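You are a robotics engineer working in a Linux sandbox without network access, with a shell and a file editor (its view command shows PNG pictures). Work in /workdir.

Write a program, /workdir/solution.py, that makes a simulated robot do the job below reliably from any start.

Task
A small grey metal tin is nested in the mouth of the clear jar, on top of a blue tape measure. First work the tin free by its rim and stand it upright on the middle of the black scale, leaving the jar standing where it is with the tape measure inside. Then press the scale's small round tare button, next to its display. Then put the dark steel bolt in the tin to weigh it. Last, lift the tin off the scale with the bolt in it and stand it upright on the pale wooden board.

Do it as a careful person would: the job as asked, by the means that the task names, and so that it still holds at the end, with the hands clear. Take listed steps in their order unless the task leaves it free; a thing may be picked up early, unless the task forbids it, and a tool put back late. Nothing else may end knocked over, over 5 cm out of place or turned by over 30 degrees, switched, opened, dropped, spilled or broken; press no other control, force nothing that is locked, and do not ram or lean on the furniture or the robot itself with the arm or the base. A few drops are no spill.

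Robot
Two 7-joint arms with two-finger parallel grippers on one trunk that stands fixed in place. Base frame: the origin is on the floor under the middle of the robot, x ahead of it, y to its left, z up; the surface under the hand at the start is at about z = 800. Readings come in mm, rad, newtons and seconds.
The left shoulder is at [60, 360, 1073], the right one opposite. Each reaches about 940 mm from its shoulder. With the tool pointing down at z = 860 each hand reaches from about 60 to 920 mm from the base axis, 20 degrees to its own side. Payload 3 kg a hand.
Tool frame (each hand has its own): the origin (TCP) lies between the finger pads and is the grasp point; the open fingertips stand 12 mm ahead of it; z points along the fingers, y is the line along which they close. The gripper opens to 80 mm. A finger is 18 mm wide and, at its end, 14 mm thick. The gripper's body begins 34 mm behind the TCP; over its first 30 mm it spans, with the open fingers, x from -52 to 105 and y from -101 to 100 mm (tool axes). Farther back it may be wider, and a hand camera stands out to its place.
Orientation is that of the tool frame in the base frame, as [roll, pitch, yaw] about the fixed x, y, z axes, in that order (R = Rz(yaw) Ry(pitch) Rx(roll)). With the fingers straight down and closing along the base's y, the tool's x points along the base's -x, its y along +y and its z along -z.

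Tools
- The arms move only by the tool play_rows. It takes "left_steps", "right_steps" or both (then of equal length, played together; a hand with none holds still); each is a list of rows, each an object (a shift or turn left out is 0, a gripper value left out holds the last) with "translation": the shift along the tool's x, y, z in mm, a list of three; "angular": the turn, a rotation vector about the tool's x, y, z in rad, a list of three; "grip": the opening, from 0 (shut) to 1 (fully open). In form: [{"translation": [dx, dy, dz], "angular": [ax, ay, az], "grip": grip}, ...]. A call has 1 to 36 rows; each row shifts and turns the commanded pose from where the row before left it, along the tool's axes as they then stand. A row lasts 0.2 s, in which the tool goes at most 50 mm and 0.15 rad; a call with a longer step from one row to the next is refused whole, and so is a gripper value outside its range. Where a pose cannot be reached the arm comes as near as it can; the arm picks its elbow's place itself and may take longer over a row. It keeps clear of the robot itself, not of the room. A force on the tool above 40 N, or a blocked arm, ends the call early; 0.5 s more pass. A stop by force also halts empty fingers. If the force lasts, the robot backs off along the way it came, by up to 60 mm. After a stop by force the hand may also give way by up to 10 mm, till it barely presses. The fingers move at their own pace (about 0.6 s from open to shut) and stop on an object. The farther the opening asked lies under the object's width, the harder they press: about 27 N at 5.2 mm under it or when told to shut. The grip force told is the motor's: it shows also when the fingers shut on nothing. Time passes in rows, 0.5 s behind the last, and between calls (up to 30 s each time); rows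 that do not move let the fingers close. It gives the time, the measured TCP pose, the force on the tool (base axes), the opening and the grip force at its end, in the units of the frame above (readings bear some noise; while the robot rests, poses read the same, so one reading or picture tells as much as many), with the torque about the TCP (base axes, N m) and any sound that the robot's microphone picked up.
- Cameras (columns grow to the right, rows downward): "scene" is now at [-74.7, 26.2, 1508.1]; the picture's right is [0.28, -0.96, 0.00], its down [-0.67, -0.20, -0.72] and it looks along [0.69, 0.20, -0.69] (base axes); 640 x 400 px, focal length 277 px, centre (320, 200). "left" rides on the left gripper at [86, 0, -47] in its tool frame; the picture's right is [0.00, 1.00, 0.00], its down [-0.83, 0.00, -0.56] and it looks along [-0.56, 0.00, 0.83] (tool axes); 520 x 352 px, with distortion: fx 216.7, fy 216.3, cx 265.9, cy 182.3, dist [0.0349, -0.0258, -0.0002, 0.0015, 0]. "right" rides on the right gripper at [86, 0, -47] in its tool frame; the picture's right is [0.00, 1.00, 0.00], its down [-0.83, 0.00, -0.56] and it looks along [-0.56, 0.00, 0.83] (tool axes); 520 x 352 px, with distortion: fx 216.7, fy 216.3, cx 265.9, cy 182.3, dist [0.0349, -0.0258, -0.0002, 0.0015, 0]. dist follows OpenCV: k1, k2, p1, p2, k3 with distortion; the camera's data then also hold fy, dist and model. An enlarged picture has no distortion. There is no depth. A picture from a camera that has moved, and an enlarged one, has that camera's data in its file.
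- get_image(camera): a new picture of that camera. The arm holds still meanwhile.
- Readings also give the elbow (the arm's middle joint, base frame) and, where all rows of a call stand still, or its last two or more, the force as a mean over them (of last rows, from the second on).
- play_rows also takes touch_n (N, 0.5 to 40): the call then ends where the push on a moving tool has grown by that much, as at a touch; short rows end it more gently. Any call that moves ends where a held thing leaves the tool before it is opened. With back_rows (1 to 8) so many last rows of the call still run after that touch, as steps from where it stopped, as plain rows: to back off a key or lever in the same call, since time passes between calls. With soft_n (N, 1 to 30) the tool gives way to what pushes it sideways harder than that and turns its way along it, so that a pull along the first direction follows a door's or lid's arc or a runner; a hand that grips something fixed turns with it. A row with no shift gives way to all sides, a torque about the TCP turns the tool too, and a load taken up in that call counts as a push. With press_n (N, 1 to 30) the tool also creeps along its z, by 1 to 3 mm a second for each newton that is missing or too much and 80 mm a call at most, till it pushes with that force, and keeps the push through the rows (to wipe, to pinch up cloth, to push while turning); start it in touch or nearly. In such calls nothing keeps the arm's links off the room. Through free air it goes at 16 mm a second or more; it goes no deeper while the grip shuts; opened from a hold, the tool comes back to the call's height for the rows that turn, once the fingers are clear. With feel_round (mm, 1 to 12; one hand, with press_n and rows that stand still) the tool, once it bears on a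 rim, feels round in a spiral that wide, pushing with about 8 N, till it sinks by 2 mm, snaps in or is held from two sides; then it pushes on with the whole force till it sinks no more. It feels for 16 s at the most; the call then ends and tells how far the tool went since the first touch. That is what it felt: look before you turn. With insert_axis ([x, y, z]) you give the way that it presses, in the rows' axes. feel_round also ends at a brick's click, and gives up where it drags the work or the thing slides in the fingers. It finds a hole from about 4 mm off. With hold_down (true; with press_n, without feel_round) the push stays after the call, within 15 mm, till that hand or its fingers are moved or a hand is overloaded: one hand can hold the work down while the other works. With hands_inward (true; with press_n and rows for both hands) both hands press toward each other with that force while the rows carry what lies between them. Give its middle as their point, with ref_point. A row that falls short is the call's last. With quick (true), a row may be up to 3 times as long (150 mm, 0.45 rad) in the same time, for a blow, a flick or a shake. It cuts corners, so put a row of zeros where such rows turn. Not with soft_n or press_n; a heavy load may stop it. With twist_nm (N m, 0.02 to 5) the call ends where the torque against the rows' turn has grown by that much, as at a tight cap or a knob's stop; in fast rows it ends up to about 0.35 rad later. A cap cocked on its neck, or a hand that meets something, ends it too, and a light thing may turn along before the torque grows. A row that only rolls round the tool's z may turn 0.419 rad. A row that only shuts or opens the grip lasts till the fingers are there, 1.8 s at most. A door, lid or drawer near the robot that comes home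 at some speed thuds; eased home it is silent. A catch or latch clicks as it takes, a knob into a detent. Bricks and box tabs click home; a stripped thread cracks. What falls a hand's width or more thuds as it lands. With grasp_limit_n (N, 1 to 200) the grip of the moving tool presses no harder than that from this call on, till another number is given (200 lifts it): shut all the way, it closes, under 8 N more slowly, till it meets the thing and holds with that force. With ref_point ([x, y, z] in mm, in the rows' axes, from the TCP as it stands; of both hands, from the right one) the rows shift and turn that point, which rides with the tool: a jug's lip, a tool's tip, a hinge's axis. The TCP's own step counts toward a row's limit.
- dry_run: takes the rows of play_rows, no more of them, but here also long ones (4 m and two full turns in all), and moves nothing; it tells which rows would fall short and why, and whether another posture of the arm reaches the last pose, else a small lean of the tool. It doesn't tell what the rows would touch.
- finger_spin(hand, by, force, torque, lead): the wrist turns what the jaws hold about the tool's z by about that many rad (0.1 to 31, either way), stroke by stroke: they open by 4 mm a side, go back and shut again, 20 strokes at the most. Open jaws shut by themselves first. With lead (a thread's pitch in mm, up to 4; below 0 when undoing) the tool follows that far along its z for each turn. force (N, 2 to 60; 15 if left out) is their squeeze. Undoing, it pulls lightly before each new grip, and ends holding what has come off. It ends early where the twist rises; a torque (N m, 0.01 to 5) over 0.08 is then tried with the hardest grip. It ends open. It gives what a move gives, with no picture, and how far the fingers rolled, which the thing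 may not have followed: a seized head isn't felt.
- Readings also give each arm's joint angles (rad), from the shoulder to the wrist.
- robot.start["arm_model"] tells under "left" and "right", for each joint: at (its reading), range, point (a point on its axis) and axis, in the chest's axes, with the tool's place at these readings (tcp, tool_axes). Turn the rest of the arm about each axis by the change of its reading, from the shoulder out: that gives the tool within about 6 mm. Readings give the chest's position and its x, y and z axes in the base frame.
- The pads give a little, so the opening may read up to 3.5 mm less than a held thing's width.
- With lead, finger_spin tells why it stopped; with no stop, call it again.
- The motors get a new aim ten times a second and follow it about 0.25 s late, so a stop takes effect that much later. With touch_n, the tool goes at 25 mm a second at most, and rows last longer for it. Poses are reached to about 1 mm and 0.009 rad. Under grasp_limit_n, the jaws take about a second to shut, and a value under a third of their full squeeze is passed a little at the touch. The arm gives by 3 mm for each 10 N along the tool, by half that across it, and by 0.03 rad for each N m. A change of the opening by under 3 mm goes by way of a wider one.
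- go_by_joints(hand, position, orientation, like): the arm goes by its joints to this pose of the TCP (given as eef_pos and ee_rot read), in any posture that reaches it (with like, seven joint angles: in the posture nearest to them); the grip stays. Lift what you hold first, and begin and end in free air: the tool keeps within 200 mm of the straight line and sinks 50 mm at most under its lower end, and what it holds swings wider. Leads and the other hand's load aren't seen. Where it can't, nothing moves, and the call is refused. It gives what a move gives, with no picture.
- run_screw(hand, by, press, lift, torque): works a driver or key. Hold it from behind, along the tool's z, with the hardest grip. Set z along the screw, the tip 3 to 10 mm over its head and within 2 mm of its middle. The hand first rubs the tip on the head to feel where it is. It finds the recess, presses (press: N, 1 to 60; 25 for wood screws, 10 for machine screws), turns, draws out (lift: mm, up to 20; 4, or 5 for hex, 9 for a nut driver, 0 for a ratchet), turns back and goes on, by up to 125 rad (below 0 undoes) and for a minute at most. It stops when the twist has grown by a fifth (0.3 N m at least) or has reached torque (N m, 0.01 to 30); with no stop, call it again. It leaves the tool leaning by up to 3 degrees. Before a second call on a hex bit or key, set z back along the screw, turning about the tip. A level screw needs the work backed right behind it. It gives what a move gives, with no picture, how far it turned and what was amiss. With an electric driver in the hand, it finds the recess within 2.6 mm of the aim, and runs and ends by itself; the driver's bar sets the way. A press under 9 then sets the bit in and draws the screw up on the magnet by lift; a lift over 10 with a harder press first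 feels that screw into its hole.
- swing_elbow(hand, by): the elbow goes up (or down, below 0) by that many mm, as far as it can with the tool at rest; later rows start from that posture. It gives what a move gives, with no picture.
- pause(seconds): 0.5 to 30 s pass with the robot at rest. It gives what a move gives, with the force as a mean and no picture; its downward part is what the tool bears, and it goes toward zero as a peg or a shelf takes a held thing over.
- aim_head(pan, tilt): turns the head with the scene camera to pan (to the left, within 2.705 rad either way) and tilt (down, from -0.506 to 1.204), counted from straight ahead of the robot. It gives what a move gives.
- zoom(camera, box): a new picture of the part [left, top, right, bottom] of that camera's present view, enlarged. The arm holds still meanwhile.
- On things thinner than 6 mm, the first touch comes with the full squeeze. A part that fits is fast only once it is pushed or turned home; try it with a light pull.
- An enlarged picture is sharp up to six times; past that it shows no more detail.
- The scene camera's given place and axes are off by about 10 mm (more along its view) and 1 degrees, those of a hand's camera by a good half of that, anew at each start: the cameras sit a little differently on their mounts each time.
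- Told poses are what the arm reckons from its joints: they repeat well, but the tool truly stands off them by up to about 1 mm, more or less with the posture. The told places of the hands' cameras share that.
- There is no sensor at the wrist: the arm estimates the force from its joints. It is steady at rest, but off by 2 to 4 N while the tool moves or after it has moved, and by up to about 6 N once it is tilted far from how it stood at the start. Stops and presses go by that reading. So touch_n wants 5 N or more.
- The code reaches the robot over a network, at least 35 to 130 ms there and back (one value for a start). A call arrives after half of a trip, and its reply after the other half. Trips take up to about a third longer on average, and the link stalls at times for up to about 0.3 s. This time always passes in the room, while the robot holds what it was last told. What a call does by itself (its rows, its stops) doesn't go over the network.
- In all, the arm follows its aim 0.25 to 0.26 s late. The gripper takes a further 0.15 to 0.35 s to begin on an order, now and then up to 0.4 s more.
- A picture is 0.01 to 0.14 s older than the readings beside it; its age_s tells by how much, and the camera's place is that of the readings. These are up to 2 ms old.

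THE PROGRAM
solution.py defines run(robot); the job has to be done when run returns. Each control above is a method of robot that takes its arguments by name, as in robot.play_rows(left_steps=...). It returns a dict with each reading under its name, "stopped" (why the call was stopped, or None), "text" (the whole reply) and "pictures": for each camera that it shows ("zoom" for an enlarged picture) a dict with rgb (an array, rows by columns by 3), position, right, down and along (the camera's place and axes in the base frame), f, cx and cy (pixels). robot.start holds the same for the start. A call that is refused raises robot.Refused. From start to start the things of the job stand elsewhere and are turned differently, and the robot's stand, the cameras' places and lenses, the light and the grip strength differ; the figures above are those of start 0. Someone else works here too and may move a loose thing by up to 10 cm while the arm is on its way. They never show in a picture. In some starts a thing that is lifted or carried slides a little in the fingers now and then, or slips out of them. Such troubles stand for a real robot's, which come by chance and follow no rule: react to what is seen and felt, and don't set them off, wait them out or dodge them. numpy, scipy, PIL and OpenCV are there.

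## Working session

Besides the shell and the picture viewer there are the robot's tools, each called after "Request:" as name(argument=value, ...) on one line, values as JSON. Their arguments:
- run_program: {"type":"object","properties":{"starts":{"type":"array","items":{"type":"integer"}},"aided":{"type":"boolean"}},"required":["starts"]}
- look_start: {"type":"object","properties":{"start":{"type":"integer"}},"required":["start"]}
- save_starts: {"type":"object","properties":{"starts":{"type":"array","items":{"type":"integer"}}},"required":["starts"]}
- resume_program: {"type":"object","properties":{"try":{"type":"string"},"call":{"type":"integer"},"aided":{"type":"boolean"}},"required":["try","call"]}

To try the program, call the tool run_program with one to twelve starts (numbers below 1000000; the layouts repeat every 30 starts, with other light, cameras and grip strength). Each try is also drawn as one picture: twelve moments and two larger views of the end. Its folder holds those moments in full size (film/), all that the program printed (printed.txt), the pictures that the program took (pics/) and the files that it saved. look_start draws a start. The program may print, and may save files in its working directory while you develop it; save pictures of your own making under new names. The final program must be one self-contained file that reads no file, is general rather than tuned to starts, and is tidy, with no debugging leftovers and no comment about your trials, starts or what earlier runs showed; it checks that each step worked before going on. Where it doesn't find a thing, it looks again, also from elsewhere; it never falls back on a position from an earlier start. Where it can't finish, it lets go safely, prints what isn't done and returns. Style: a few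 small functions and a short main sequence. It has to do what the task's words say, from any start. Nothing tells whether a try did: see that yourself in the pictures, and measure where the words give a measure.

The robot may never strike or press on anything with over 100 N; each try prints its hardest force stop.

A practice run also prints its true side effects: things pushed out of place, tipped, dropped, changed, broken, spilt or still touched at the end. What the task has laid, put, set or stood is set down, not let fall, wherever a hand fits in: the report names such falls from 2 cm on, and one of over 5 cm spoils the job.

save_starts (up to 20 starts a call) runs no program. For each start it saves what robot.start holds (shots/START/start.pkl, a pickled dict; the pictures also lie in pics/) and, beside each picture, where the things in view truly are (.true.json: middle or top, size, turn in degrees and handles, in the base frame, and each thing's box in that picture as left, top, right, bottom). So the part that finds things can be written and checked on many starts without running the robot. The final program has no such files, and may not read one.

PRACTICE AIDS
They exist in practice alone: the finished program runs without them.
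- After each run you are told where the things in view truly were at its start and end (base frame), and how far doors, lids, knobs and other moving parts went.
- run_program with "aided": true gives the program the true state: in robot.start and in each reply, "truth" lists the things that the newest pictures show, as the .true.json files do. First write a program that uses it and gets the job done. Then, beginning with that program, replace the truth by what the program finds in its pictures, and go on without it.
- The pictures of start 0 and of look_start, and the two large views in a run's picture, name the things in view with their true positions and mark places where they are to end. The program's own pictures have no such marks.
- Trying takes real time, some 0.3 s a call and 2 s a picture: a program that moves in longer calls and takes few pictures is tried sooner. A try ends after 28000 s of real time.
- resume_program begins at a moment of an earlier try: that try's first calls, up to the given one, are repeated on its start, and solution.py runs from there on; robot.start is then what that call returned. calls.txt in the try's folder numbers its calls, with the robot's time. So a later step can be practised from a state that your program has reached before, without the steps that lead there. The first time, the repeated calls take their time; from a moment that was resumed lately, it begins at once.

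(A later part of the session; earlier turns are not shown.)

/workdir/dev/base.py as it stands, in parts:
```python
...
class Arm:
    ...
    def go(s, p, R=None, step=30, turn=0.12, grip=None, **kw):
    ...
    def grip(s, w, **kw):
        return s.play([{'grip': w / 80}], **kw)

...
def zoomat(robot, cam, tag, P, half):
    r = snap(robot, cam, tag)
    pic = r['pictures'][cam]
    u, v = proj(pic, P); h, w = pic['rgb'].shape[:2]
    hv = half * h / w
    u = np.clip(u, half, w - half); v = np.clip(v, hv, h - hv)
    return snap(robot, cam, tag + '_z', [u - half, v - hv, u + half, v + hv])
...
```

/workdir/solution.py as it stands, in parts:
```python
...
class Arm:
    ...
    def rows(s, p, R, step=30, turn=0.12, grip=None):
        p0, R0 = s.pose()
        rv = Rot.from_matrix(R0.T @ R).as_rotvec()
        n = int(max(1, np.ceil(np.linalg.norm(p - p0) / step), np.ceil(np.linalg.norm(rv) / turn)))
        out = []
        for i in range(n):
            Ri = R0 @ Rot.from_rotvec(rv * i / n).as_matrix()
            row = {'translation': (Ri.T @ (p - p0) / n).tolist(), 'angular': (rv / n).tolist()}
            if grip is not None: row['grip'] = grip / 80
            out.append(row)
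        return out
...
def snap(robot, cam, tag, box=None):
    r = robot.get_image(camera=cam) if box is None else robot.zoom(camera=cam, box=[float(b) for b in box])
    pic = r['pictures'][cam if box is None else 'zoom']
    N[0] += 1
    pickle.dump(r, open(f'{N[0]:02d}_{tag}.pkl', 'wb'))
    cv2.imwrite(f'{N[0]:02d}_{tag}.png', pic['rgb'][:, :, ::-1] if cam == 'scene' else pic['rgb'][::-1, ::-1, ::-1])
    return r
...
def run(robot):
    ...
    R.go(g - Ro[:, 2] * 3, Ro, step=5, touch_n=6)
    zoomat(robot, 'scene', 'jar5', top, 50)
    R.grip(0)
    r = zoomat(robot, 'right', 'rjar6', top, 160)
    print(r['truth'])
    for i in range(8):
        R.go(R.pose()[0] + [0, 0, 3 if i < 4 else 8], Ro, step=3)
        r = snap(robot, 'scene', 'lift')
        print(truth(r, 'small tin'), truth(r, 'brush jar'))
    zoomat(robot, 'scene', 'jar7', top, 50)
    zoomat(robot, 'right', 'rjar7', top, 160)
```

View /workdir/runs/003_start0/film.png

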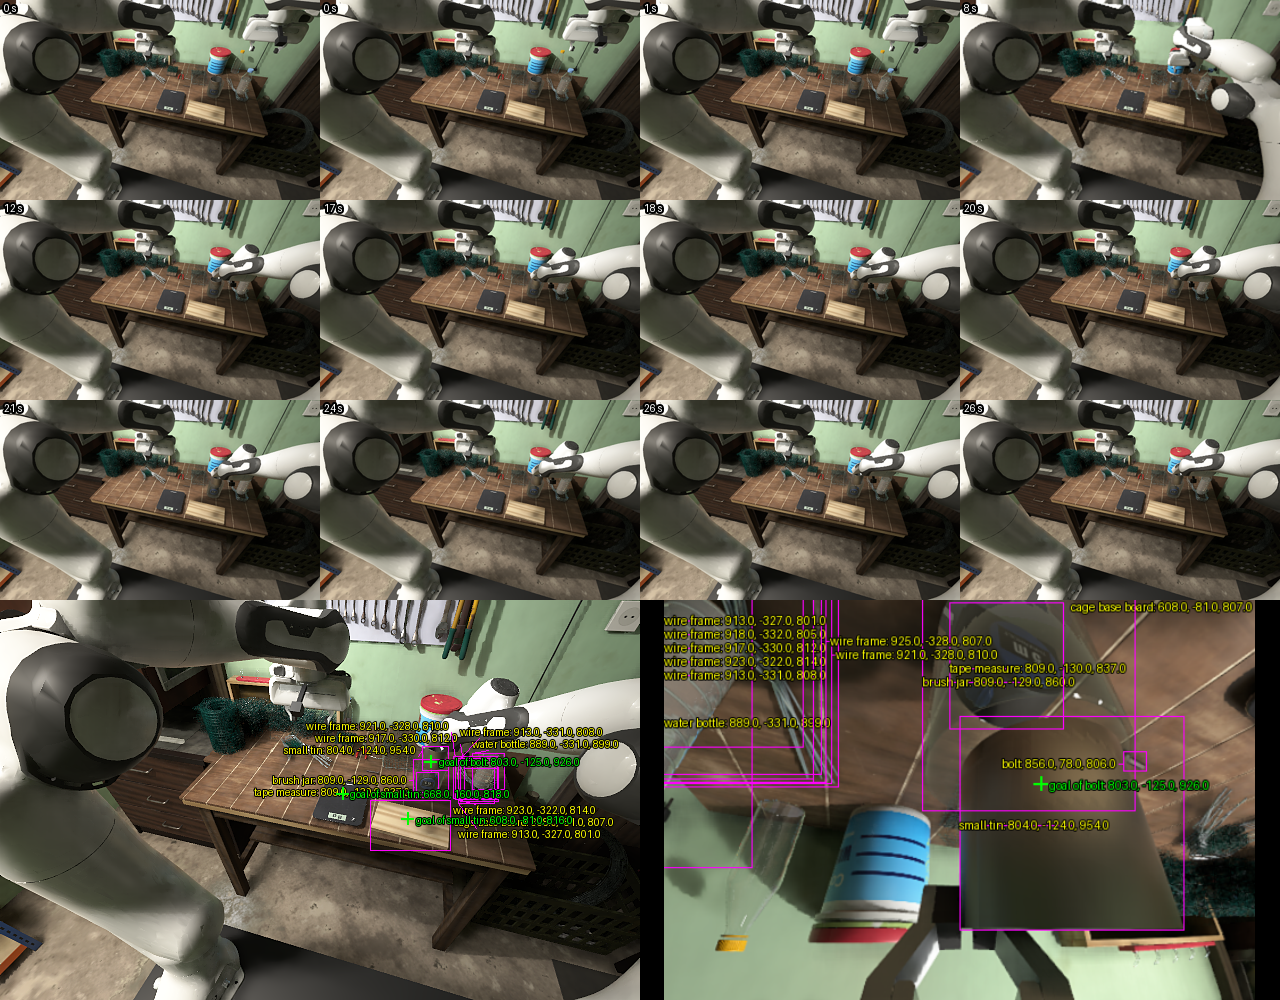

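```bash
cd /workdir; cat > dev/mont.py <<'E'
import sys,cv2,numpy as np
out=sys.argv[1]; cols=int(sys.argv[2]); fs=sys.argv[3:]
ims=[]
for f in fs:
    i=cv2.imread(f); i=cv2.resize(i,(520,int(520*i.shape[0]/i.shape[1])),interpolation=cv2.INTER_AREA)
    c=np.zeros((max(353,0),520,3),np.uint8); h=min(353,i.shape[0]); c[:h]=i[:h]
    cv2.putText(c,'/'.join(f.split('/')[-2:])[-40:],(3,14),0,0.45,(0,255,255),1); ims.append(c)
while len(ims)%cols: ims.append(np.zeros_like(ims[0]))
cv2.imwrite(out,np.vstack([np.hstack(ims[i:i+cols]) for i in range(0,len(ims),cols)]))
E
cd runs/003_start0; python3 ../../dev/mont.py ../../viz/m.png 3 02*.png 04*.png 06*.png 08*.png 09*.png 10*.png 11*.png 12*.png 13*.png 14*.png 16*.png 22*.png
```

```text
(no output)
```

View /workdir/viz/m.png

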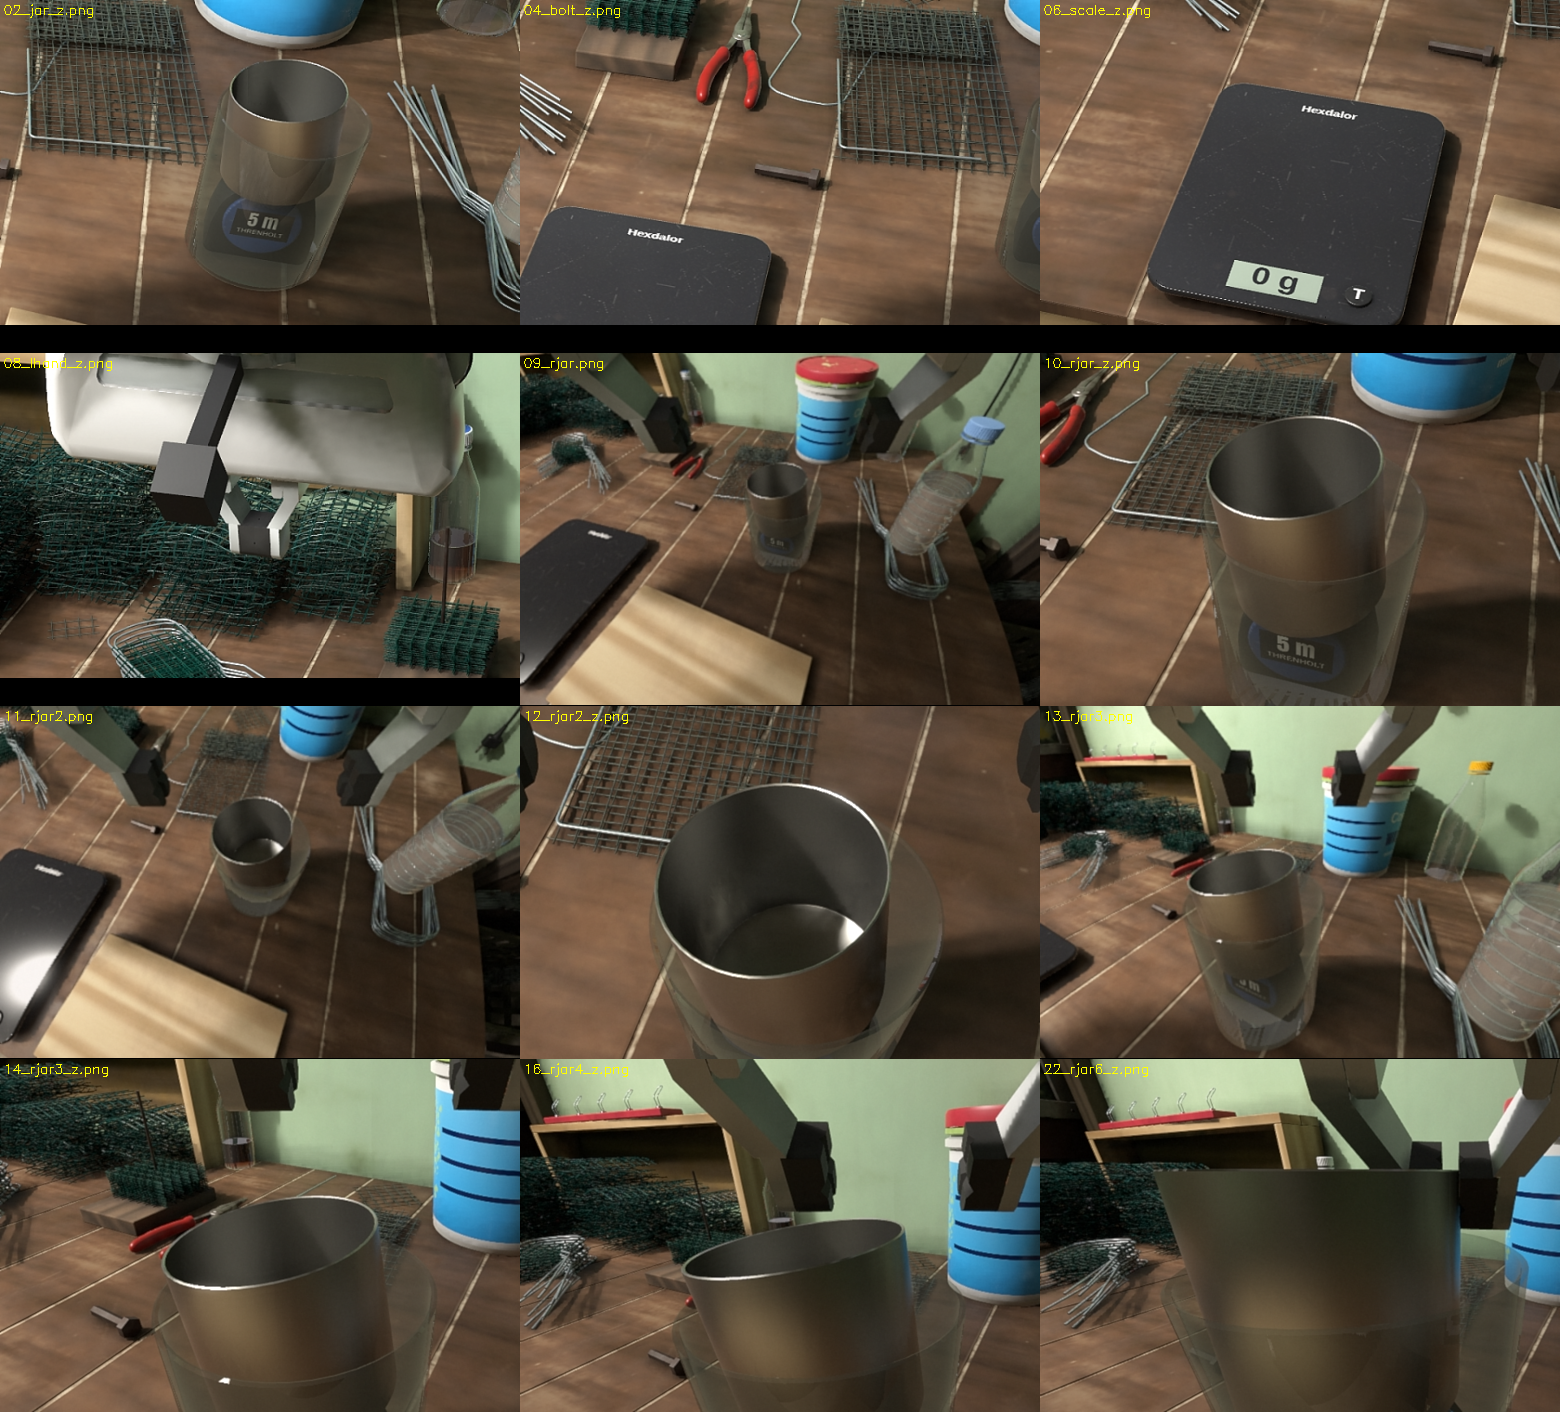

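```bash
cd /workdir; cat > dev/ex2.py <<'E'
def run(robot):
    L, R = Arm(robot, 'left'), Arm(robot, 'right')
    c = robot.start['pictures']['scene']['position']
    p = np.array([430, 120, 1130.])
    v = (p - c) / np.linalg.norm(p - c)
    y = np.cross([0, 0, 1], v); y /= np.linalg.norm(y)
    R0 = np.array([-v, y, np.cross(-v, y)]).T
    L.go(p, R0, grip=0)
    print(L.last['text'])
    for k, a in enumerate([0, 90, 180]):
        Rk = R0 @ Rot.from_euler('z', a, degrees=True).as_matrix()
        if k == 1:
            for sg in (1, -1):
                print(sg, robot.dry_run(left_steps=[{'angular': [0, 0, sg * 1.55]}, {'angular': [0, 0, sg * 1.55]}])['text'])
        L.go(p, Rk)
        zoomat(robot, 'scene', f'h{a}', p - Rk[:, 2] * 20, 45)
        zoomat(robot, 'scene', f'hw{a}', p - Rk[:, 2] * 60, 110)
    L.grip(40)
    zoomat(robot, 'scene', f'open', p - Rk[:, 2] * 20, 45)
E
cat dev/base.py dev/ex2.py > solution.py
```

```text
(no output)
```

Request:
run_program(starts=[0], aided=true)

```text
start 0: the program ran to its end; ended at 13 s after 21 calls; force stops 0; side effects: none; picture: runs/004_start0/film.png
truly, at the start (base frame, mm): small tin middle [809.0, -126.0, 906.0], turned -90.0 degrees; kitchen scale pan top [668.0, 160.0, 818.0], turned -90.0 degrees; kitchen scale tare button middle [564.0, 105.0, 819.0], slid to -0.0 (shut 0.0, open 2.0); bolt middle [856.0, 78.0, 806.0], turned 173.0 degrees; cage base board middle [608.0, -81.0, 807.0], turned 85.0 degrees; kitchen scale middle [650.0, 160.0, 809.0], turned -90.0 degrees; bottle cap middle [889.0, -331.0, 995.0], turned -70.0 degrees
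truly, at the end (base frame, mm): small tin middle [809.0, -126.0, 906.0], turned -90.0 degrees; kitchen scale pan top [668.0, 160.0, 818.0], turned -90.0 degrees; kitchen scale tare button middle [564.0, 105.0, 819.0], slid to -0.0 (shut 0.0, open 2.0); bolt middle [856.0, 78.0, 806.0], turned 173.0 degrees; cage base board middle [608.0, -81.0, 807.0], turned 85.0 degrees; bottle cap middle [889.0, -331.0, 995.0], turned -70.0 degrees; kitchen scale middle [650.0, 160.0, 809.0], turned -90.0 degrees
truly, parts that move: kitchen scale tare button slides from 0 (shut) to 2 (open) mm: -0 at the start, -0 to -0 on the way, -0 at the end
t=2.0 left pos=[429.5, 119.8, 1130.3] rot=[-3.14, -0.63, -2.958] F=[4.5, -2.1, 1.0] T=[0.26, 0.43, -0.45] w=0.0 gf=21.1 q=[0.22, -0.04, 0.185, 1.95, 0.347, 1.765, 0.559] stop=None pics=[]
   err [-0.5 -0.2  0.3] [-0.  -0.3  0. ]
t: 2.0
left_eef_pos: [429.5, 119.8, 1130.3]
left_ee_rot: [-3.14, -0.63, -2.958]
left_ft_force: [4.5, -2.1, 1.0]
left_ft_torque: [0.26, 0.43, -0.45]
left_grip_width: 0.0
left_gripper_force: 21.1
left_joint angles: [0.22, -0.04, 0.185, 1.95, 0.347, 1.765, 0.559]
left_elbow: [124.0, 330.1, 1392.0]
right_eef_pos: [607.3, -236.9, 1248.2]
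right_ee_rot: [3.141, 0.002, 3.14]
right_ft_force: [-0.9, 0.3, 0.3]
right_ft_torque: [-0.02, 0.0, 0.06]
right_grip_width: 80.1
right_gripper_force: 0.0
right_joint angles: [0.136, 0.01, 0.086, 1.6, -0.002, 1.529, 0.223]
right_elbow: [144.1, -340.9, 1388.0]
left joints allow a turn about the tool's z of: [4.189, -1.396]
chest position: [0.1, 0.2, 1072.9]
chest axes: [[1.0, -0.0001, 0.0], [0.0001, 1.0, -0.0001], [0.0, 0.0001, 1.0]]
head pan, tilt: [0.286, 0.766]
t=2.8 left pos=[430.0, 120.1, 1129.7] rot=[-3.14, -0.642, -2.96] F=[4.2, -1.9, 1.4] T=[0.12, 0.33, -0.42] w=0.0 gf=20.8 q=[0.218, -0.031, 0.183, 1.944, 0.351, 1.773, 0.557] stop=None pics=[]
   err [ 0.   0.1 -0.3] [-0.1  0.4 -0.1]
1 every row is in reach
-1 left hand would fall short: row 2 (row 2: joint 2, 7 at its end (1 is at the shoulder); short by 2.0 mm and 0.419 rad; another posture of the arm reaches the last pose)
t=7.0 left pos=[430.7, 120.2, 1129.4] rot=[-2.505, -0.005, 1.752] F=[3.1, -2.5, 0.9] T=[0.09, 0.18, -0.44] w=0.0 gf=21.0 q=[0.236, -0.03, 0.168, 1.943, 0.344, 1.773, -1.009] stop=None pics=[]
   err [ 0.7  0.2 -0.6] [ 0.3  0.2 -0.1]
t=11.0 left pos=[429.5, 119.5, 1130.2] rot=[3.14, 0.634, 0.19] F=[3.3, -1.7, 0.4] T=[0.01, 0.05, -0.67] w=0.0 gf=20.6 q=[0.257, -0.038, 0.148, 1.951, 0.351, 1.765, -2.576] stop=None pics=[]
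   err [-0.5 -0.5  0.2] [-0.1 -0.1  0.4]
t=12.7 left pos=[429.6, 119.5, 1130.2] rot=[3.138, 0.634, 0.187] F=[3.5, -1.2, 0.5] T=[-0.07, 0.08, -0.58] w=40.0 gf=0.0 q=[0.257, -0.038, 0.148, 1.951, 0.351, 1.765, -2.578] stop=None pics=[]
```

```bash
cd /workdir; cat > /tmp/grid.py <<'E'
import pickle,cv2,numpy as np,glob
from scipy.spatial.transform import Rotation as Rot
d='runs/004_start0/'
poses={'h0':([430.0, 120.1, 1129.7],[-3.14, -0.642, -2.96]),'h90':([430.7, 120.2, 1129.4],[-2.505, -0.005, 1.752]),'h180':([429.5, 119.5, 1130.2],[3.14, 0.634, 0.19])}
out=[]
for tag,pk,ax,half,zr in [('h0','h0',1,60,(-70,25)),('h90','h90',0,60,(-70,25)),('h180','h180',1,60,(-70,25)),('hw90','h90',0,140,(-190,32))]:
    r=pickle.load(open(glob.glob(d+f'*_{tag}_z.pkl')[0],'rb')); pic=r['pictures']['zoom']
    p=np.array(poses[pk][0]);R=Rot.from_euler('xyz',poses[pk][1]).as_matrix()
    s=720/(2*half)
    a,z=np.meshgrid(np.arange(-half,half,1/s)[:720],np.arange(zr[0],zr[1]+20,1/s)[:560])
    P=p+a[...,None]*R[:,ax]+z[...,None]*R[:,2]-pic['position']
    u=pic['cx']+pic['f']*(P@pic['right'])/(P@pic['along']);v=pic['cy']+pic['f']*(P@pic['down'])/(P@pic['along'])
    im=cv2.remap(pic['rgb'][:,:,::-1],u.astype('f4'),v.astype('f4'),cv2.INTER_CUBIC)
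    im=(255*(im/255.)**.7).astype('u1')
    st=10 if half<100 else 20
    for k in range(-half,half,st):
        x=int((k+half)*s); im[::3,x]=(0,255,255); cv2.putText(im,str(k),(x+2,12),0,.4,(0,0,255),1)
    for k in range(zr[0],zr[1],st):
        y=int((k-zr[0])*s)
        if y<560: im[y,::3]=(0,255,255); cv2.putText(im,str(k),(2,y+12),0,.4,(0,0,255),1)
    out.append(im)
cv2.imwrite('viz/m.png',np.vstack([np.hstack(out[:2]),np.hstack(out[2:])]))
E
python3 /tmp/grid.py
```

```text
(no output)
```

View /workdir/viz/m.png

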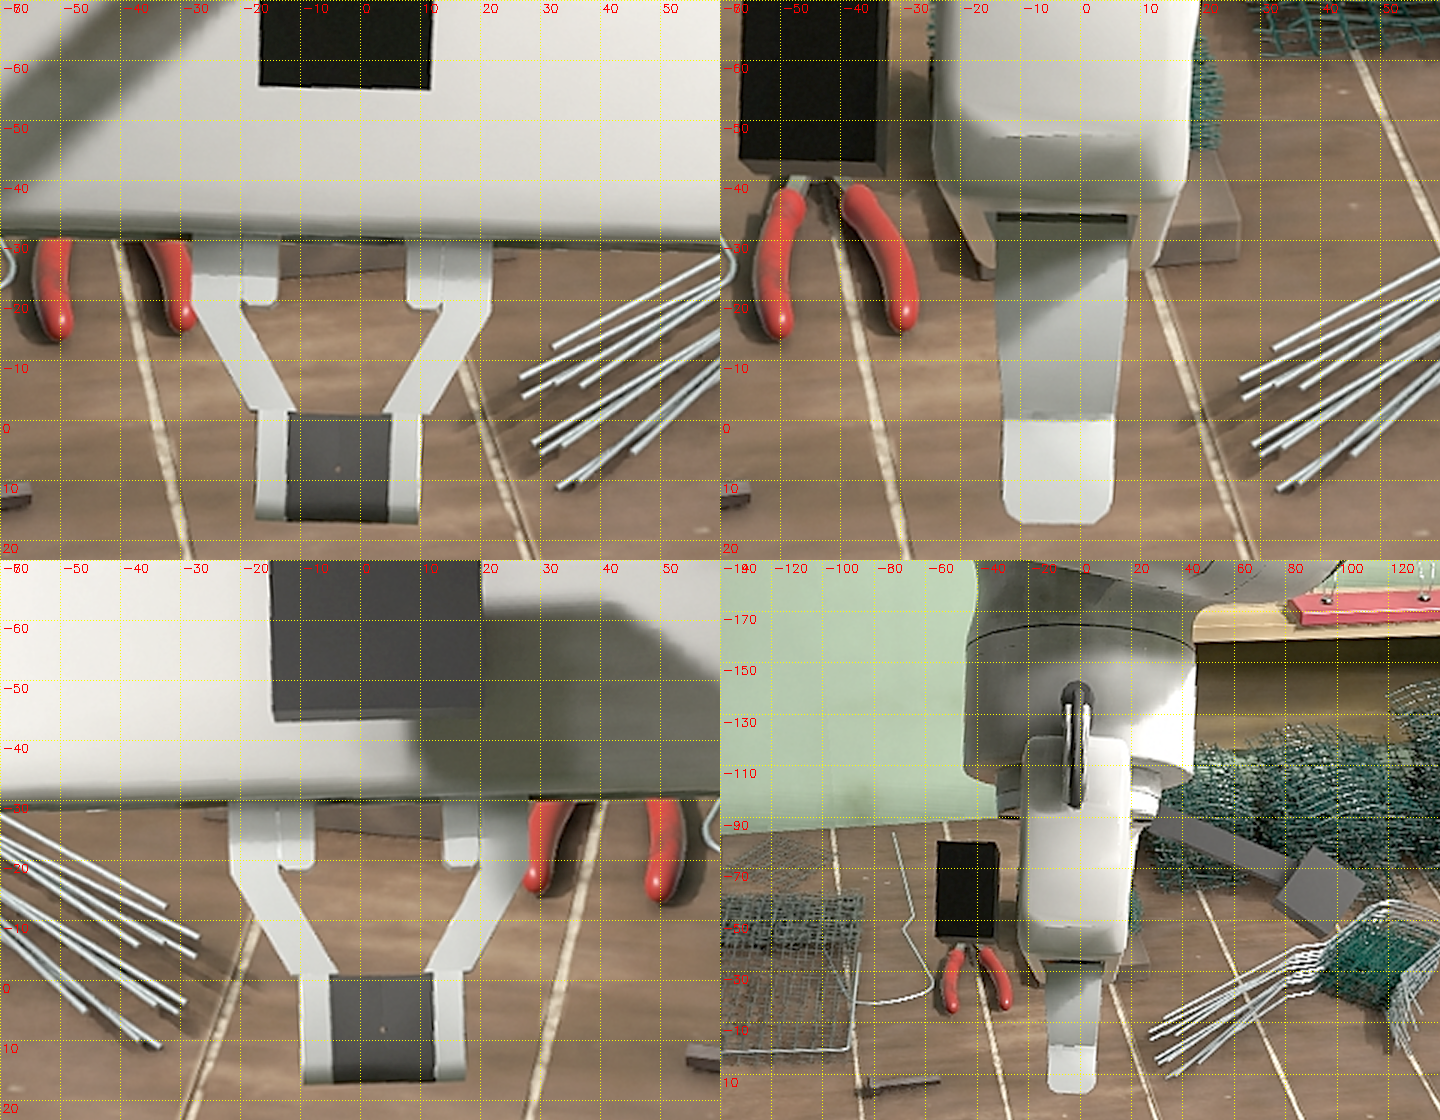

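```bash
cd /workdir; cat > dev/base2.py <<'E'
import pickle, time
import numpy as np, cv2
from scipy.spatial.transform import Rotation as Rot
np.set_printoptions(precision=1, suppress=True, linewidth=200)
UP = np.array([0, 0, 1.])
CAM = np.array([86, 0, -47.])
def tool(h, tilt):
    return Rot.from_euler('ZY', [h, -tilt], degrees=True).as_matrix() @ np.diag([1., -1, -1])
def rz(a): return Rot.from_euler('z', a, degrees=True).as_matrix()
def flat(h): return np.array([np.cos(np.radians(h)), np.sin(np.radians(h)), 0])
class Arm:
    def __init__(s, robot, name):
        s.robot, s.name, s.last = robot, name, robot.start
        s.side = 1 if name == 'left' else -1
        s.shoulder = np.array([60, 360 * s.side, 1073.])
    def pose(s):
        return np.array(s.last[s.name + '_eef_pos']), Rot.from_euler('xyz', s.last[s.name + '_ee_rot']).as_matrix()
    def width(s): return s.last[s.name + '_grip_width']
    def az(s, p): return np.degrees(np.arctan2(p[1] - s.shoulder[1], p[0] - s.shoulder[0]))
    def heading(s, R):
        lo = -s.side * 75
        return (np.degrees(np.arctan2(R[1, 1], R[0, 1])) + 90 - lo) % 360 + lo
    def play(s, rows, **kw):
        s.last = s.robot.play_rows(**{s.name + '_steps': rows}, **kw)
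        r, n = s.last, s.name
        print(f"t={r['t']} {n} pos={r[n+'_eef_pos']} F={r[n+'_ft_force']} w={r[n+'_grip_width']} gf={r[n+'_gripper_force']} q={np.round(r[n+'_joint angles'],2).tolist()} stop={r['stopped']}", [l for l in r['text'].split('\n') if not l.startswith(('left', 'right', 'chest', 'head', 't:'))])
        return s.last
    def rows(s, p, R, step=30, turn=0.13, grip=None):
        p0, R0 = s.pose()
        dh = s.heading(R) - s.heading(R0)
        rv = Rot.from_matrix(R0.T @ rz(-dh) @ R).as_rotvec()
        n = int(max(1, np.ceil(np.linalg.norm(p - p0) / step), np.ceil((np.linalg.norm(rv) + abs(np.radians(dh))) / turn)))
        Rs = [rz(dh * i / n) @ R0 @ Rot.from_rotvec(rv * i / n).as_matrix() for i in range(n + 1)]
        out = []
        for a, b in zip(Rs, Rs[1:]):
            row = {'translation': (a.T @ (p - p0) / n).tolist(), 'angular': Rot.from_matrix(a.T @ b).as_rotvec().tolist()}
            if grip is not None: row['grip'] = grip / 80
            out.append(row)
        return out
    def go(s, p, R=None, step=30, grip=None, **kw):
        R = s.pose()[1] if R is None else R
        rows = s.rows(np.array(p, float), R, step, grip=grip)
        for k in range(0, len(rows), 36):
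            r = s.play(rows[k:k + 36], **kw)
            if r['stopped']: break
        p1, R1 = s.pose()
        e = p1 - p, np.degrees(Rot.from_matrix(R1 @ R.T).as_rotvec())
        if np.linalg.norm(e[0]) > 2 or np.linalg.norm(e[1]) > 1: print('   ERR', *e)
        return r
    def reach(s, p, R):
        rows = s.rows(np.array(p, float), R, 200, 0.6)
        return s.robot.dry_run(**{s.name + '_steps': rows})['text']
    def grip(s, w, **kw):
        return s.play([{'grip': w / 80}], **kw)
    def over(s, P, D, h=None, tilt=34, **kw):
        R = tool(s.az(P) if h is None else h, tilt)
        along = R @ np.array([-0.5622, 0, 0.827])
        return s.go(np.array(P) - along * D - R @ CAM, R, step=40, **kw)
N = [0]
TRUTH = {}
def keep(r):
    for t in r.get('truth', []):
        o = TRUTH.get(t['name'])
        if o and 'centre' in t and t['name'] in ('cage base board', 'kitchen scale', 'brush jar', 'bolt', 'water bottle') and np.linalg.norm(np.subtract(o['centre'], t['centre'])) > 3: print('MOVED', t['name'], o['centre'], t['centre'], o['yaw'], t['yaw'])
        TRUTH[t['name']] = t
def snap(robot, cam, tag, box=None, arm=None):
    r = robot.get_image(camera=cam) if box is None else robot.zoom(camera=cam, box=[float(b) for b in box])
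    pic = r['pictures'][cam if box is None else 'zoom']
    keep(r)
    N[0] += 1
    pickle.dump({'pic': pic, 'cam': cam, 'truth': dict(TRUTH), 'pose': arm.pose() if arm else None, 'w': arm.width() if arm else None}, open(f'{N[0]:02d}_{tag}.pkl', 'wb'))
    return pic
def zoomat(arm, tag, P, half):
    p, R = arm.pose()
    d = R.T @ (np.array(P) - p) - CAM
    z = d @ [-0.5622, 0, 0.827]
    u, v = 265.9 + 216.7 * d[1] / z, 182.3 + 216.7 * (d @ [-0.827, 0, -0.5622]) / z
    hv = min(175, 216.7 * half / z); hu = hv * 520 / 352
    u = np.clip(u, hu, 520 - hu); v = np.clip(v, hv, 352 - hv)
    return snap(arm.robot, arm.name, tag, [u - hu, v - hv, u + hu, v + hv], arm)
def T(name, key='centre'): return np.array(TRUTH[name][key], float)
E
cat > dev/ex3.py <<'E'
def carry_tin(R, get_target, tag, tilt):
    for attempt in range(3):
        top = T('small tin') + UP * 35
        R.over(top, 190, grip=40)
        zoomat(R, tag + '_tinA', top, 90)
        top = T('small tin') + UP * 35
        R.over(top, 170, tilt=10)
        zoomat(R, tag + '_tinB', top, 70)
        t = TRUTH['small tin']; print(t)
        if t['tilt'] > 20: print('TIPPED'); return False
        top = T('small tin') + UP * 35 + (np.array([-2, 4, 3.]) if t['tilt'] > 4 else 0)
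        Ro = tool(R.az(top), tilt)
        g = top + Ro[:, 1] * 36 - UP * 3
        R.go(g + UP * 35, Ro)
        zoomat(R, tag + '_tinC', top, 70)
        R.go(g, Ro, step=5, touch_n=8)
        R.grip(0)
        zoomat(R, tag + '_held0', top, 70)
        lift = 70 if t['tilt'] > 4 else 25
        r = R.go(g + UP * lift, Ro, step=10)
        zoomat(R, tag + '_held1', top + UP * lift, 70); print(TRUTH['small tin'])
        if R.width() < 1.5: print('LOST'); R.grip(40); R.go(R.pose()[0] + UP * 50); snap(R.robot, 'right', 'lost', arm=R); print(TRUTH['small tin']); continue
        tg = get_target()
        Rt = tool(R.az(tg), tilt)
        off = Rt @ Ro.T @ (g - top) + UP * 70
        p = tg + off
        R.go([p[0], p[1], R.pose()[0][2]], Rt, step=25)
        snap(R.robot, 'right', tag + '_held2', arm=R); print(TRUTH['small tin'])
        if R.width() < 1.5: print('LOST'); R.grip(40); R.go(R.pose()[0] + UP * 50); snap(R.robot, 'right', 'lost', arm=R); print(TRUTH['small tin']); continue
        tg = get_target(); p = tg + off
        R.go(p + UP * 15, Rt, step=15)
        R.go(p - UP * 4, Rt, step=2, touch_n=6)
        R.grip(24)
        R.go(R.pose()[0] + UP * 50, Rt, step=15)
        zoomat(R, tag + '_set', tg + UP * 70, 70); print('SET', TRUTH['small tin'], tg)
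        return True

def plan_bolt(L):
    b = T('bolt'); ax = TRUTH['bolt']['yaw'] + 90; az = L.az(b)
    d = (ax - az + 90) % 180 - 90
    cands = []
    for h in np.r_[az + d, az + d + 180, az + d - 180, az + np.arange(-40, 61, 10)]:
        if not -45 < h - az < 120: continue
        mis = abs((h - ax + 90) % 180 - 90)
        for tilt in (35,):
            cands.append((mis + .01 * abs(h - az), h, tilt))
    for mis, h, tilt in sorted(cands):
        txt = L.reach(b + UP * 5, tool(h, tilt))
        print('  cand', round(mis), round(h - az), txt)
        if 'every row is in reach' in txt: return mis, h, tilt

def run(robot):
    L, R = Arm(robot, 'left'), Arm(robot, 'right')
    keep(robot.start)
    for c in ('left', 'right'): pickle.dump({'pic': robot.start['pictures'][c], 'cam': c, 'truth': dict(TRUTH), 'pose': (L if c == 'left' else R).pose(), 'w': 80}, open(f'00_cal_{c}.pkl', 'wb'))
    robot.aim_head(pan=0., tilt=0.72)
    snap(robot, 'scene', 'scene')
    snap(robot, 'scene', 'scenez', [200, 125, 440, 275])
    park = {L: [450, 400, 1130], R: [450, -400, 1130]}
    for A, B, c in ((L, R, [760, 130, 800]), (R, L, [730, -100, 800])):
        B.go(park[B], step=45)
        for k, (h, tilt, D) in enumerate([(180, 10, 380), (180 - A.side * 90, 20, 380), (A.az(c), 34, 400), (A.az(c) + A.side * 20, 10, 350)]):
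            A.over(c, D, h, tilt)
            snap(robot, A.name, f'cal_{A.name}', arm=A)
            if k == 2: zoomat(A, f'survey_{A.name}', c, 200)
    if not carry_tin(R, lambda: T('kitchen scale pan', 'top'), 'a', 28): return
    R.go(R.pose()[0] + UP * 80)
    R.go(park[R], step=45)
    btn = T('kitchen scale tare button') + UP * 2
    L.over(T('kitchen scale'), 300, h=0, grip=0)
    zoomat(L, 'scaleA', T('kitchen scale'), 140)
    Ro = tool(0, 25)
    btn = T('kitchen scale tare button') + UP * 2
    g = btn - Ro @ [-7.5, 0, 11.5]
    L.go(g + UP * 60, Ro)
    zoomat(L, 'scaleB', btn + [10, 30, 0], 60)
    L.go(g + UP * 8, Ro)
    L.go(g - UP * 8, Ro, step=1.5, touch_n=6)
    L.go(g + UP * 60, Ro)
    zoomat(L, 'scaleC', btn + [10, 30, 0], 60)
    L.go(g + UP * 160, Ro)
    for attempt in range(4):
        b = T('bolt')
        L.over(b, 300, grip=50)
        zoomat(L, 'boltA', b + [10, 15, 0], 130)
        plan = plan_bolt(L)
        if plan is None: print('NOPLAN'); return
        mis, h, tilt = plan
        b = T('bolt'); Ro = tool(h, tilt)
        L.go(b + UP * 110, Ro, grip=30 if mis < 15 else 56)
        zoomat(L, 'boltB', b, 60)
        if np.linalg.norm(b - T('bolt')) > 5: continue
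        g = b - flat(h) * (10 if mis < 15 else 0); g[2] = 800.
        g = g - Ro @ [-7.5, 0, 11.5]
        L.go(g + UP * 12, Ro, step=20, touch_n=12)
        L.go(g - UP * 5, Ro, step=1.5, touch_n=5)
        print('table at', L.pose()[0] - g)
        L.go(np.r_[g[:2], L.pose()[0][2] + 2], Ro)
        L.grip(0)
        zoomat(L, 'boltC', b, 45); print(TRUTH['bolt'])
        if mis >= 15:
            L.grip(30); L.go(g + UP * 110, Ro); snap(robot, 'left', 'boltN', arm=L); continue
        L.go(g + UP * 140, Ro, step=20)
        zoomat(L, 'boltD', b + UP * 140, 45); print(TRUTH['bolt'])
        if L.width() < 3: print('LOST'); snap(robot, 'left', 'lost', arm=L); print(TRUTH['bolt']); continue
        top = T('small tin') + UP * 35
        Ri = tool(L.az(top) + 70, -22)
        L.go(top + UP * 90, tool(L.az(top) + 70, 10))
        zoomat(L, 'boltE', top, 70)
        top = T('small tin') + UP * 35
        p = top + Ri[:, 2] * 20
        L.go(p + UP * 75, Ri)
        if L.width() < 3: print('LOST'); snap(robot, 'left', 'lost', arm=L); print(TRUTH['bolt']); continue
        L.go(p + UP * 15, Ri, step=10, touch_n=8)
        L.go(p, Ri, step=2, touch_n=5)
        snap(robot, 'left', 'boltF', arm=L); print('before release', TRUTH['bolt'])
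        L.grip(L.width() + 6)
        L.go(p + UP * 70, Ri, step=10)
        L.over(top, 190, grip=50)
        zoomat(L, 'boltG', top, 110); print('after release', TRUTH['bolt'], TRUTH['small tin'])
        break
    L.go(park[L], step=45)
    R.over(T('cage base board'), 330)
    zoomat(R, 'board', T('cage base board'), 190)
    if not carry_tin(R, lambda: T('cage base board') + UP * 8, 'b', 25): return
    R.go(R.pose()[0] + UP * 80)
    R.go(park[R], step=45)
    snap(robot, 'scene', 'end', [200, 125, 440, 275])
E
cat dev/base2.py dev/ex3.py > solution.py
```

```text
(no output)
```

Request:
run_program(starts=[0], aided=true)

```text
start 0: the program ran to its end; ended at 151 s after 112 calls; force stops 0; side effects: none; picture: runs/005_start0/film.png
truly, at the start (base frame, mm): small tin middle [809.0, -126.0, 906.0], turned -90.0 degrees; kitchen scale pan top [668.0, 160.0, 818.0], turned -90.0 degrees; kitchen scale tare button middle [564.0, 105.0, 819.0], slid to -0.0 (shut 0.0, open 2.0); bolt middle [856.0, 78.0, 806.0], turned 173.0 degrees; cage base board middle [608.0, -81.0, 807.0], turned 85.0 degrees; kitchen scale middle [650.0, 160.0, 809.0], turned -90.0 degrees; bottle cap middle [889.0, -331.0, 995.0], turned -70.0 degrees
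truly, at the end (base frame, mm): small tin middle [612.0, -79.0, 850.0], turned -83.0 degrees; kitchen scale pan top [668.0, 160.0, 818.0], turned -90.0 degrees; kitchen scale tare button middle [564.0, 105.0, 819.0], slid to -0.0 (shut 0.0, open 2.0); bolt middle [600.0, -69.0, 825.0], turned -44.0 degrees; cage base board middle [608.0, -81.0, 807.0], turned 85.0 degrees; kitchen scale middle [650.0, 160.0, 809.0], turned -90.0 degrees
truly, parts that move: kitchen scale tare button slides from 0 (shut) to 2 (open) mm: -0 at the start, -0 to 1.6 on the way, -0 at the end; long-nose pliers handle turns from 0 (shut) to 30 (open) degrees: 0 at the start, 0 to 0 on the way, 0 at the end; row of wire tips turns from 0 (shut) to 120 (open) degrees: -0 at the start, -0 to -0 on the way, -0 at the end; row of wire ends turns from 0 (shut) to 100 (open) degrees: -0 at the start, -0 to -0 on the way, -0 at the end; row of wire tips turns from 0 (shut) to 120 (open) degrees: -0 at the start, -0 to -0 on the way, -0 at the end; row of wire ends turns from 0 (shut) to 100 (open) degrees: -0 at the start, -0 to -0 on the way, -0 at the end; row of wire ends turns from 0 (shut) to 100 (open) degrees: -0 at the start, -0 to -0 on the way, -0 at the end; row of wire tips turns from 0 (shut) to 120 (open) degrees: -0 at the start, -0 to -0 on the way, -0 at the end
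4, -0.9] w=40.5 gf=0.1 q=[-0.02, 1.08, 0.98, 1.38, -1.15, 0.77, -2.64] stop=None []
t=136.2 right pos=[691.8, 128.9, 885.3] F=[0.4, -0.9, 0.3] w=40.5 gf=0.0 q=[-0.02, 1.14, 0.96, 1.38, -1.21, 0.73, -2.62] stop=None []
t=137.6 right pos=[691.8, 128.8, 885.4] F=[0.5, -0.9, 0.1] w=4.4 gf=27.1 q=[-0.02, 1.14, 0.96, 1.38, -1.21, 0.73, -2.62] stop=None []
MOVED bolt [662.0, 144.0, 845.0] [667.0, 152.0, 828.0] -29.0 -42.0
t=139.0 right pos=[692.2, 128.8, 910.2] F=[-0.7, -0.4, -0.6] w=4.4 gf=27.2 q=[-0.03, 1.1, 0.98, 1.38, -1.18, 0.77, -2.63] stop=None []
MOVED bolt [667.0, 152.0, 828.0] [667.0, 152.0, 852.0] -42.0 -42.0
{'name': 'small tin', 'centre': [671.0, 156.0, 878.0], 'size': [74.0, 74.0, 70.0], 'yaw': -68.0, 'tilt': 1, 'foot_top_z': [842.0, 913.0]}
t=141.9 right pos=[624.5, -113.3, 910.6] F=[-1.1, 0.4, -0.8] w=3.7 gf=27.6 q=[-0.68, 0.67, 1.05, 2.15, -1.26, 0.45, -2.35] stop=None []
MOVED bolt [667.0, 152.0, 852.0] [600.0, -69.0, 845.0] -42.0 -43.0
{'name': 'small tin', 'centre': [612.0, -80.0, 870.0], 'size': [74.0, 74.0, 70.0], 'yaw': -82.0, 'tilt': 3, 'foot_top_z': [833.0, 907.0]}
t=142.8 right pos=[625.1, -112.4, 897.0] F=[-1.1, -0.6, -1.0] w=3.7 gf=27.6 q=[-0.65, 0.69, 1.02, 2.14, -1.29, 0.44, -2.33] stop=None []
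t=144.6 right pos=[624.7, -112.3, 891.4] F=[-0.3, 0.1, 0.9] w=3.7 gf=27.3 q=[-0.63, 0.69, 0.99, 2.14, -1.32, 0.43, -2.3] stop=stopped in row 6 (right hand): the force on the tool changed by as much as was asked; the commanded pose now lies on the row's line, as far along as the tool got ["stopped in row 6 (right hand): the force on the tool changed by as much as was asked; the commanded pose now lies on the row's line, as far along as the tool got"]
   ERR [ 0.4  0.8 13.4] [-0.  -0.1 -0.2]
t=145.8 right pos=[624.8, -112.5, 891.5] F=[-0.1, -0.1, 1.0] w=23.8 gf=0.0 q=[-0.63, 0.69, 0.99, 2.14, -1.32, 0.43, -2.3] stop=None []
t=147.2 right pos=[624.3, -113.2, 941.2] F=[-2.3, -0.8, 0.0] w=23.8 gf=0.0 q=[-0.74, 0.62, 1.14, 2.17, -1.16, 0.48, -2.43] stop=None []
MOVED bolt [600.0, -69.0, 845.0] [600.0, -69.0, 825.0] -43.0 -44.0
SET {'name': 'small tin', 'centre': [612.0, -79.0, 850.0], 'size': [74.0, 74.0, 70.0], 'yaw': -83.0, 'tilt': 0, 'foot_top_z': [815.0, 885.0]} [608. -81. 815.]
t=148.7 right pos=[625.0, -112.4, 1021.6] F=[-1.0, 0.8, -0.9] w=23.8 gf=0.1 q=[-0.94, 0.56, 1.4, 2.16, -0.94, 0.6, -2.58] stop=None []
t=150.9 right pos=[450.2, -399.7, 1130.7] F=[0.3, 0.5, -0.7] w=23.8 gf=0.0 q=[-2.21, 1.24, 2.24, 2.63, -0.87, 1.14, -3.07] stop=None []
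```

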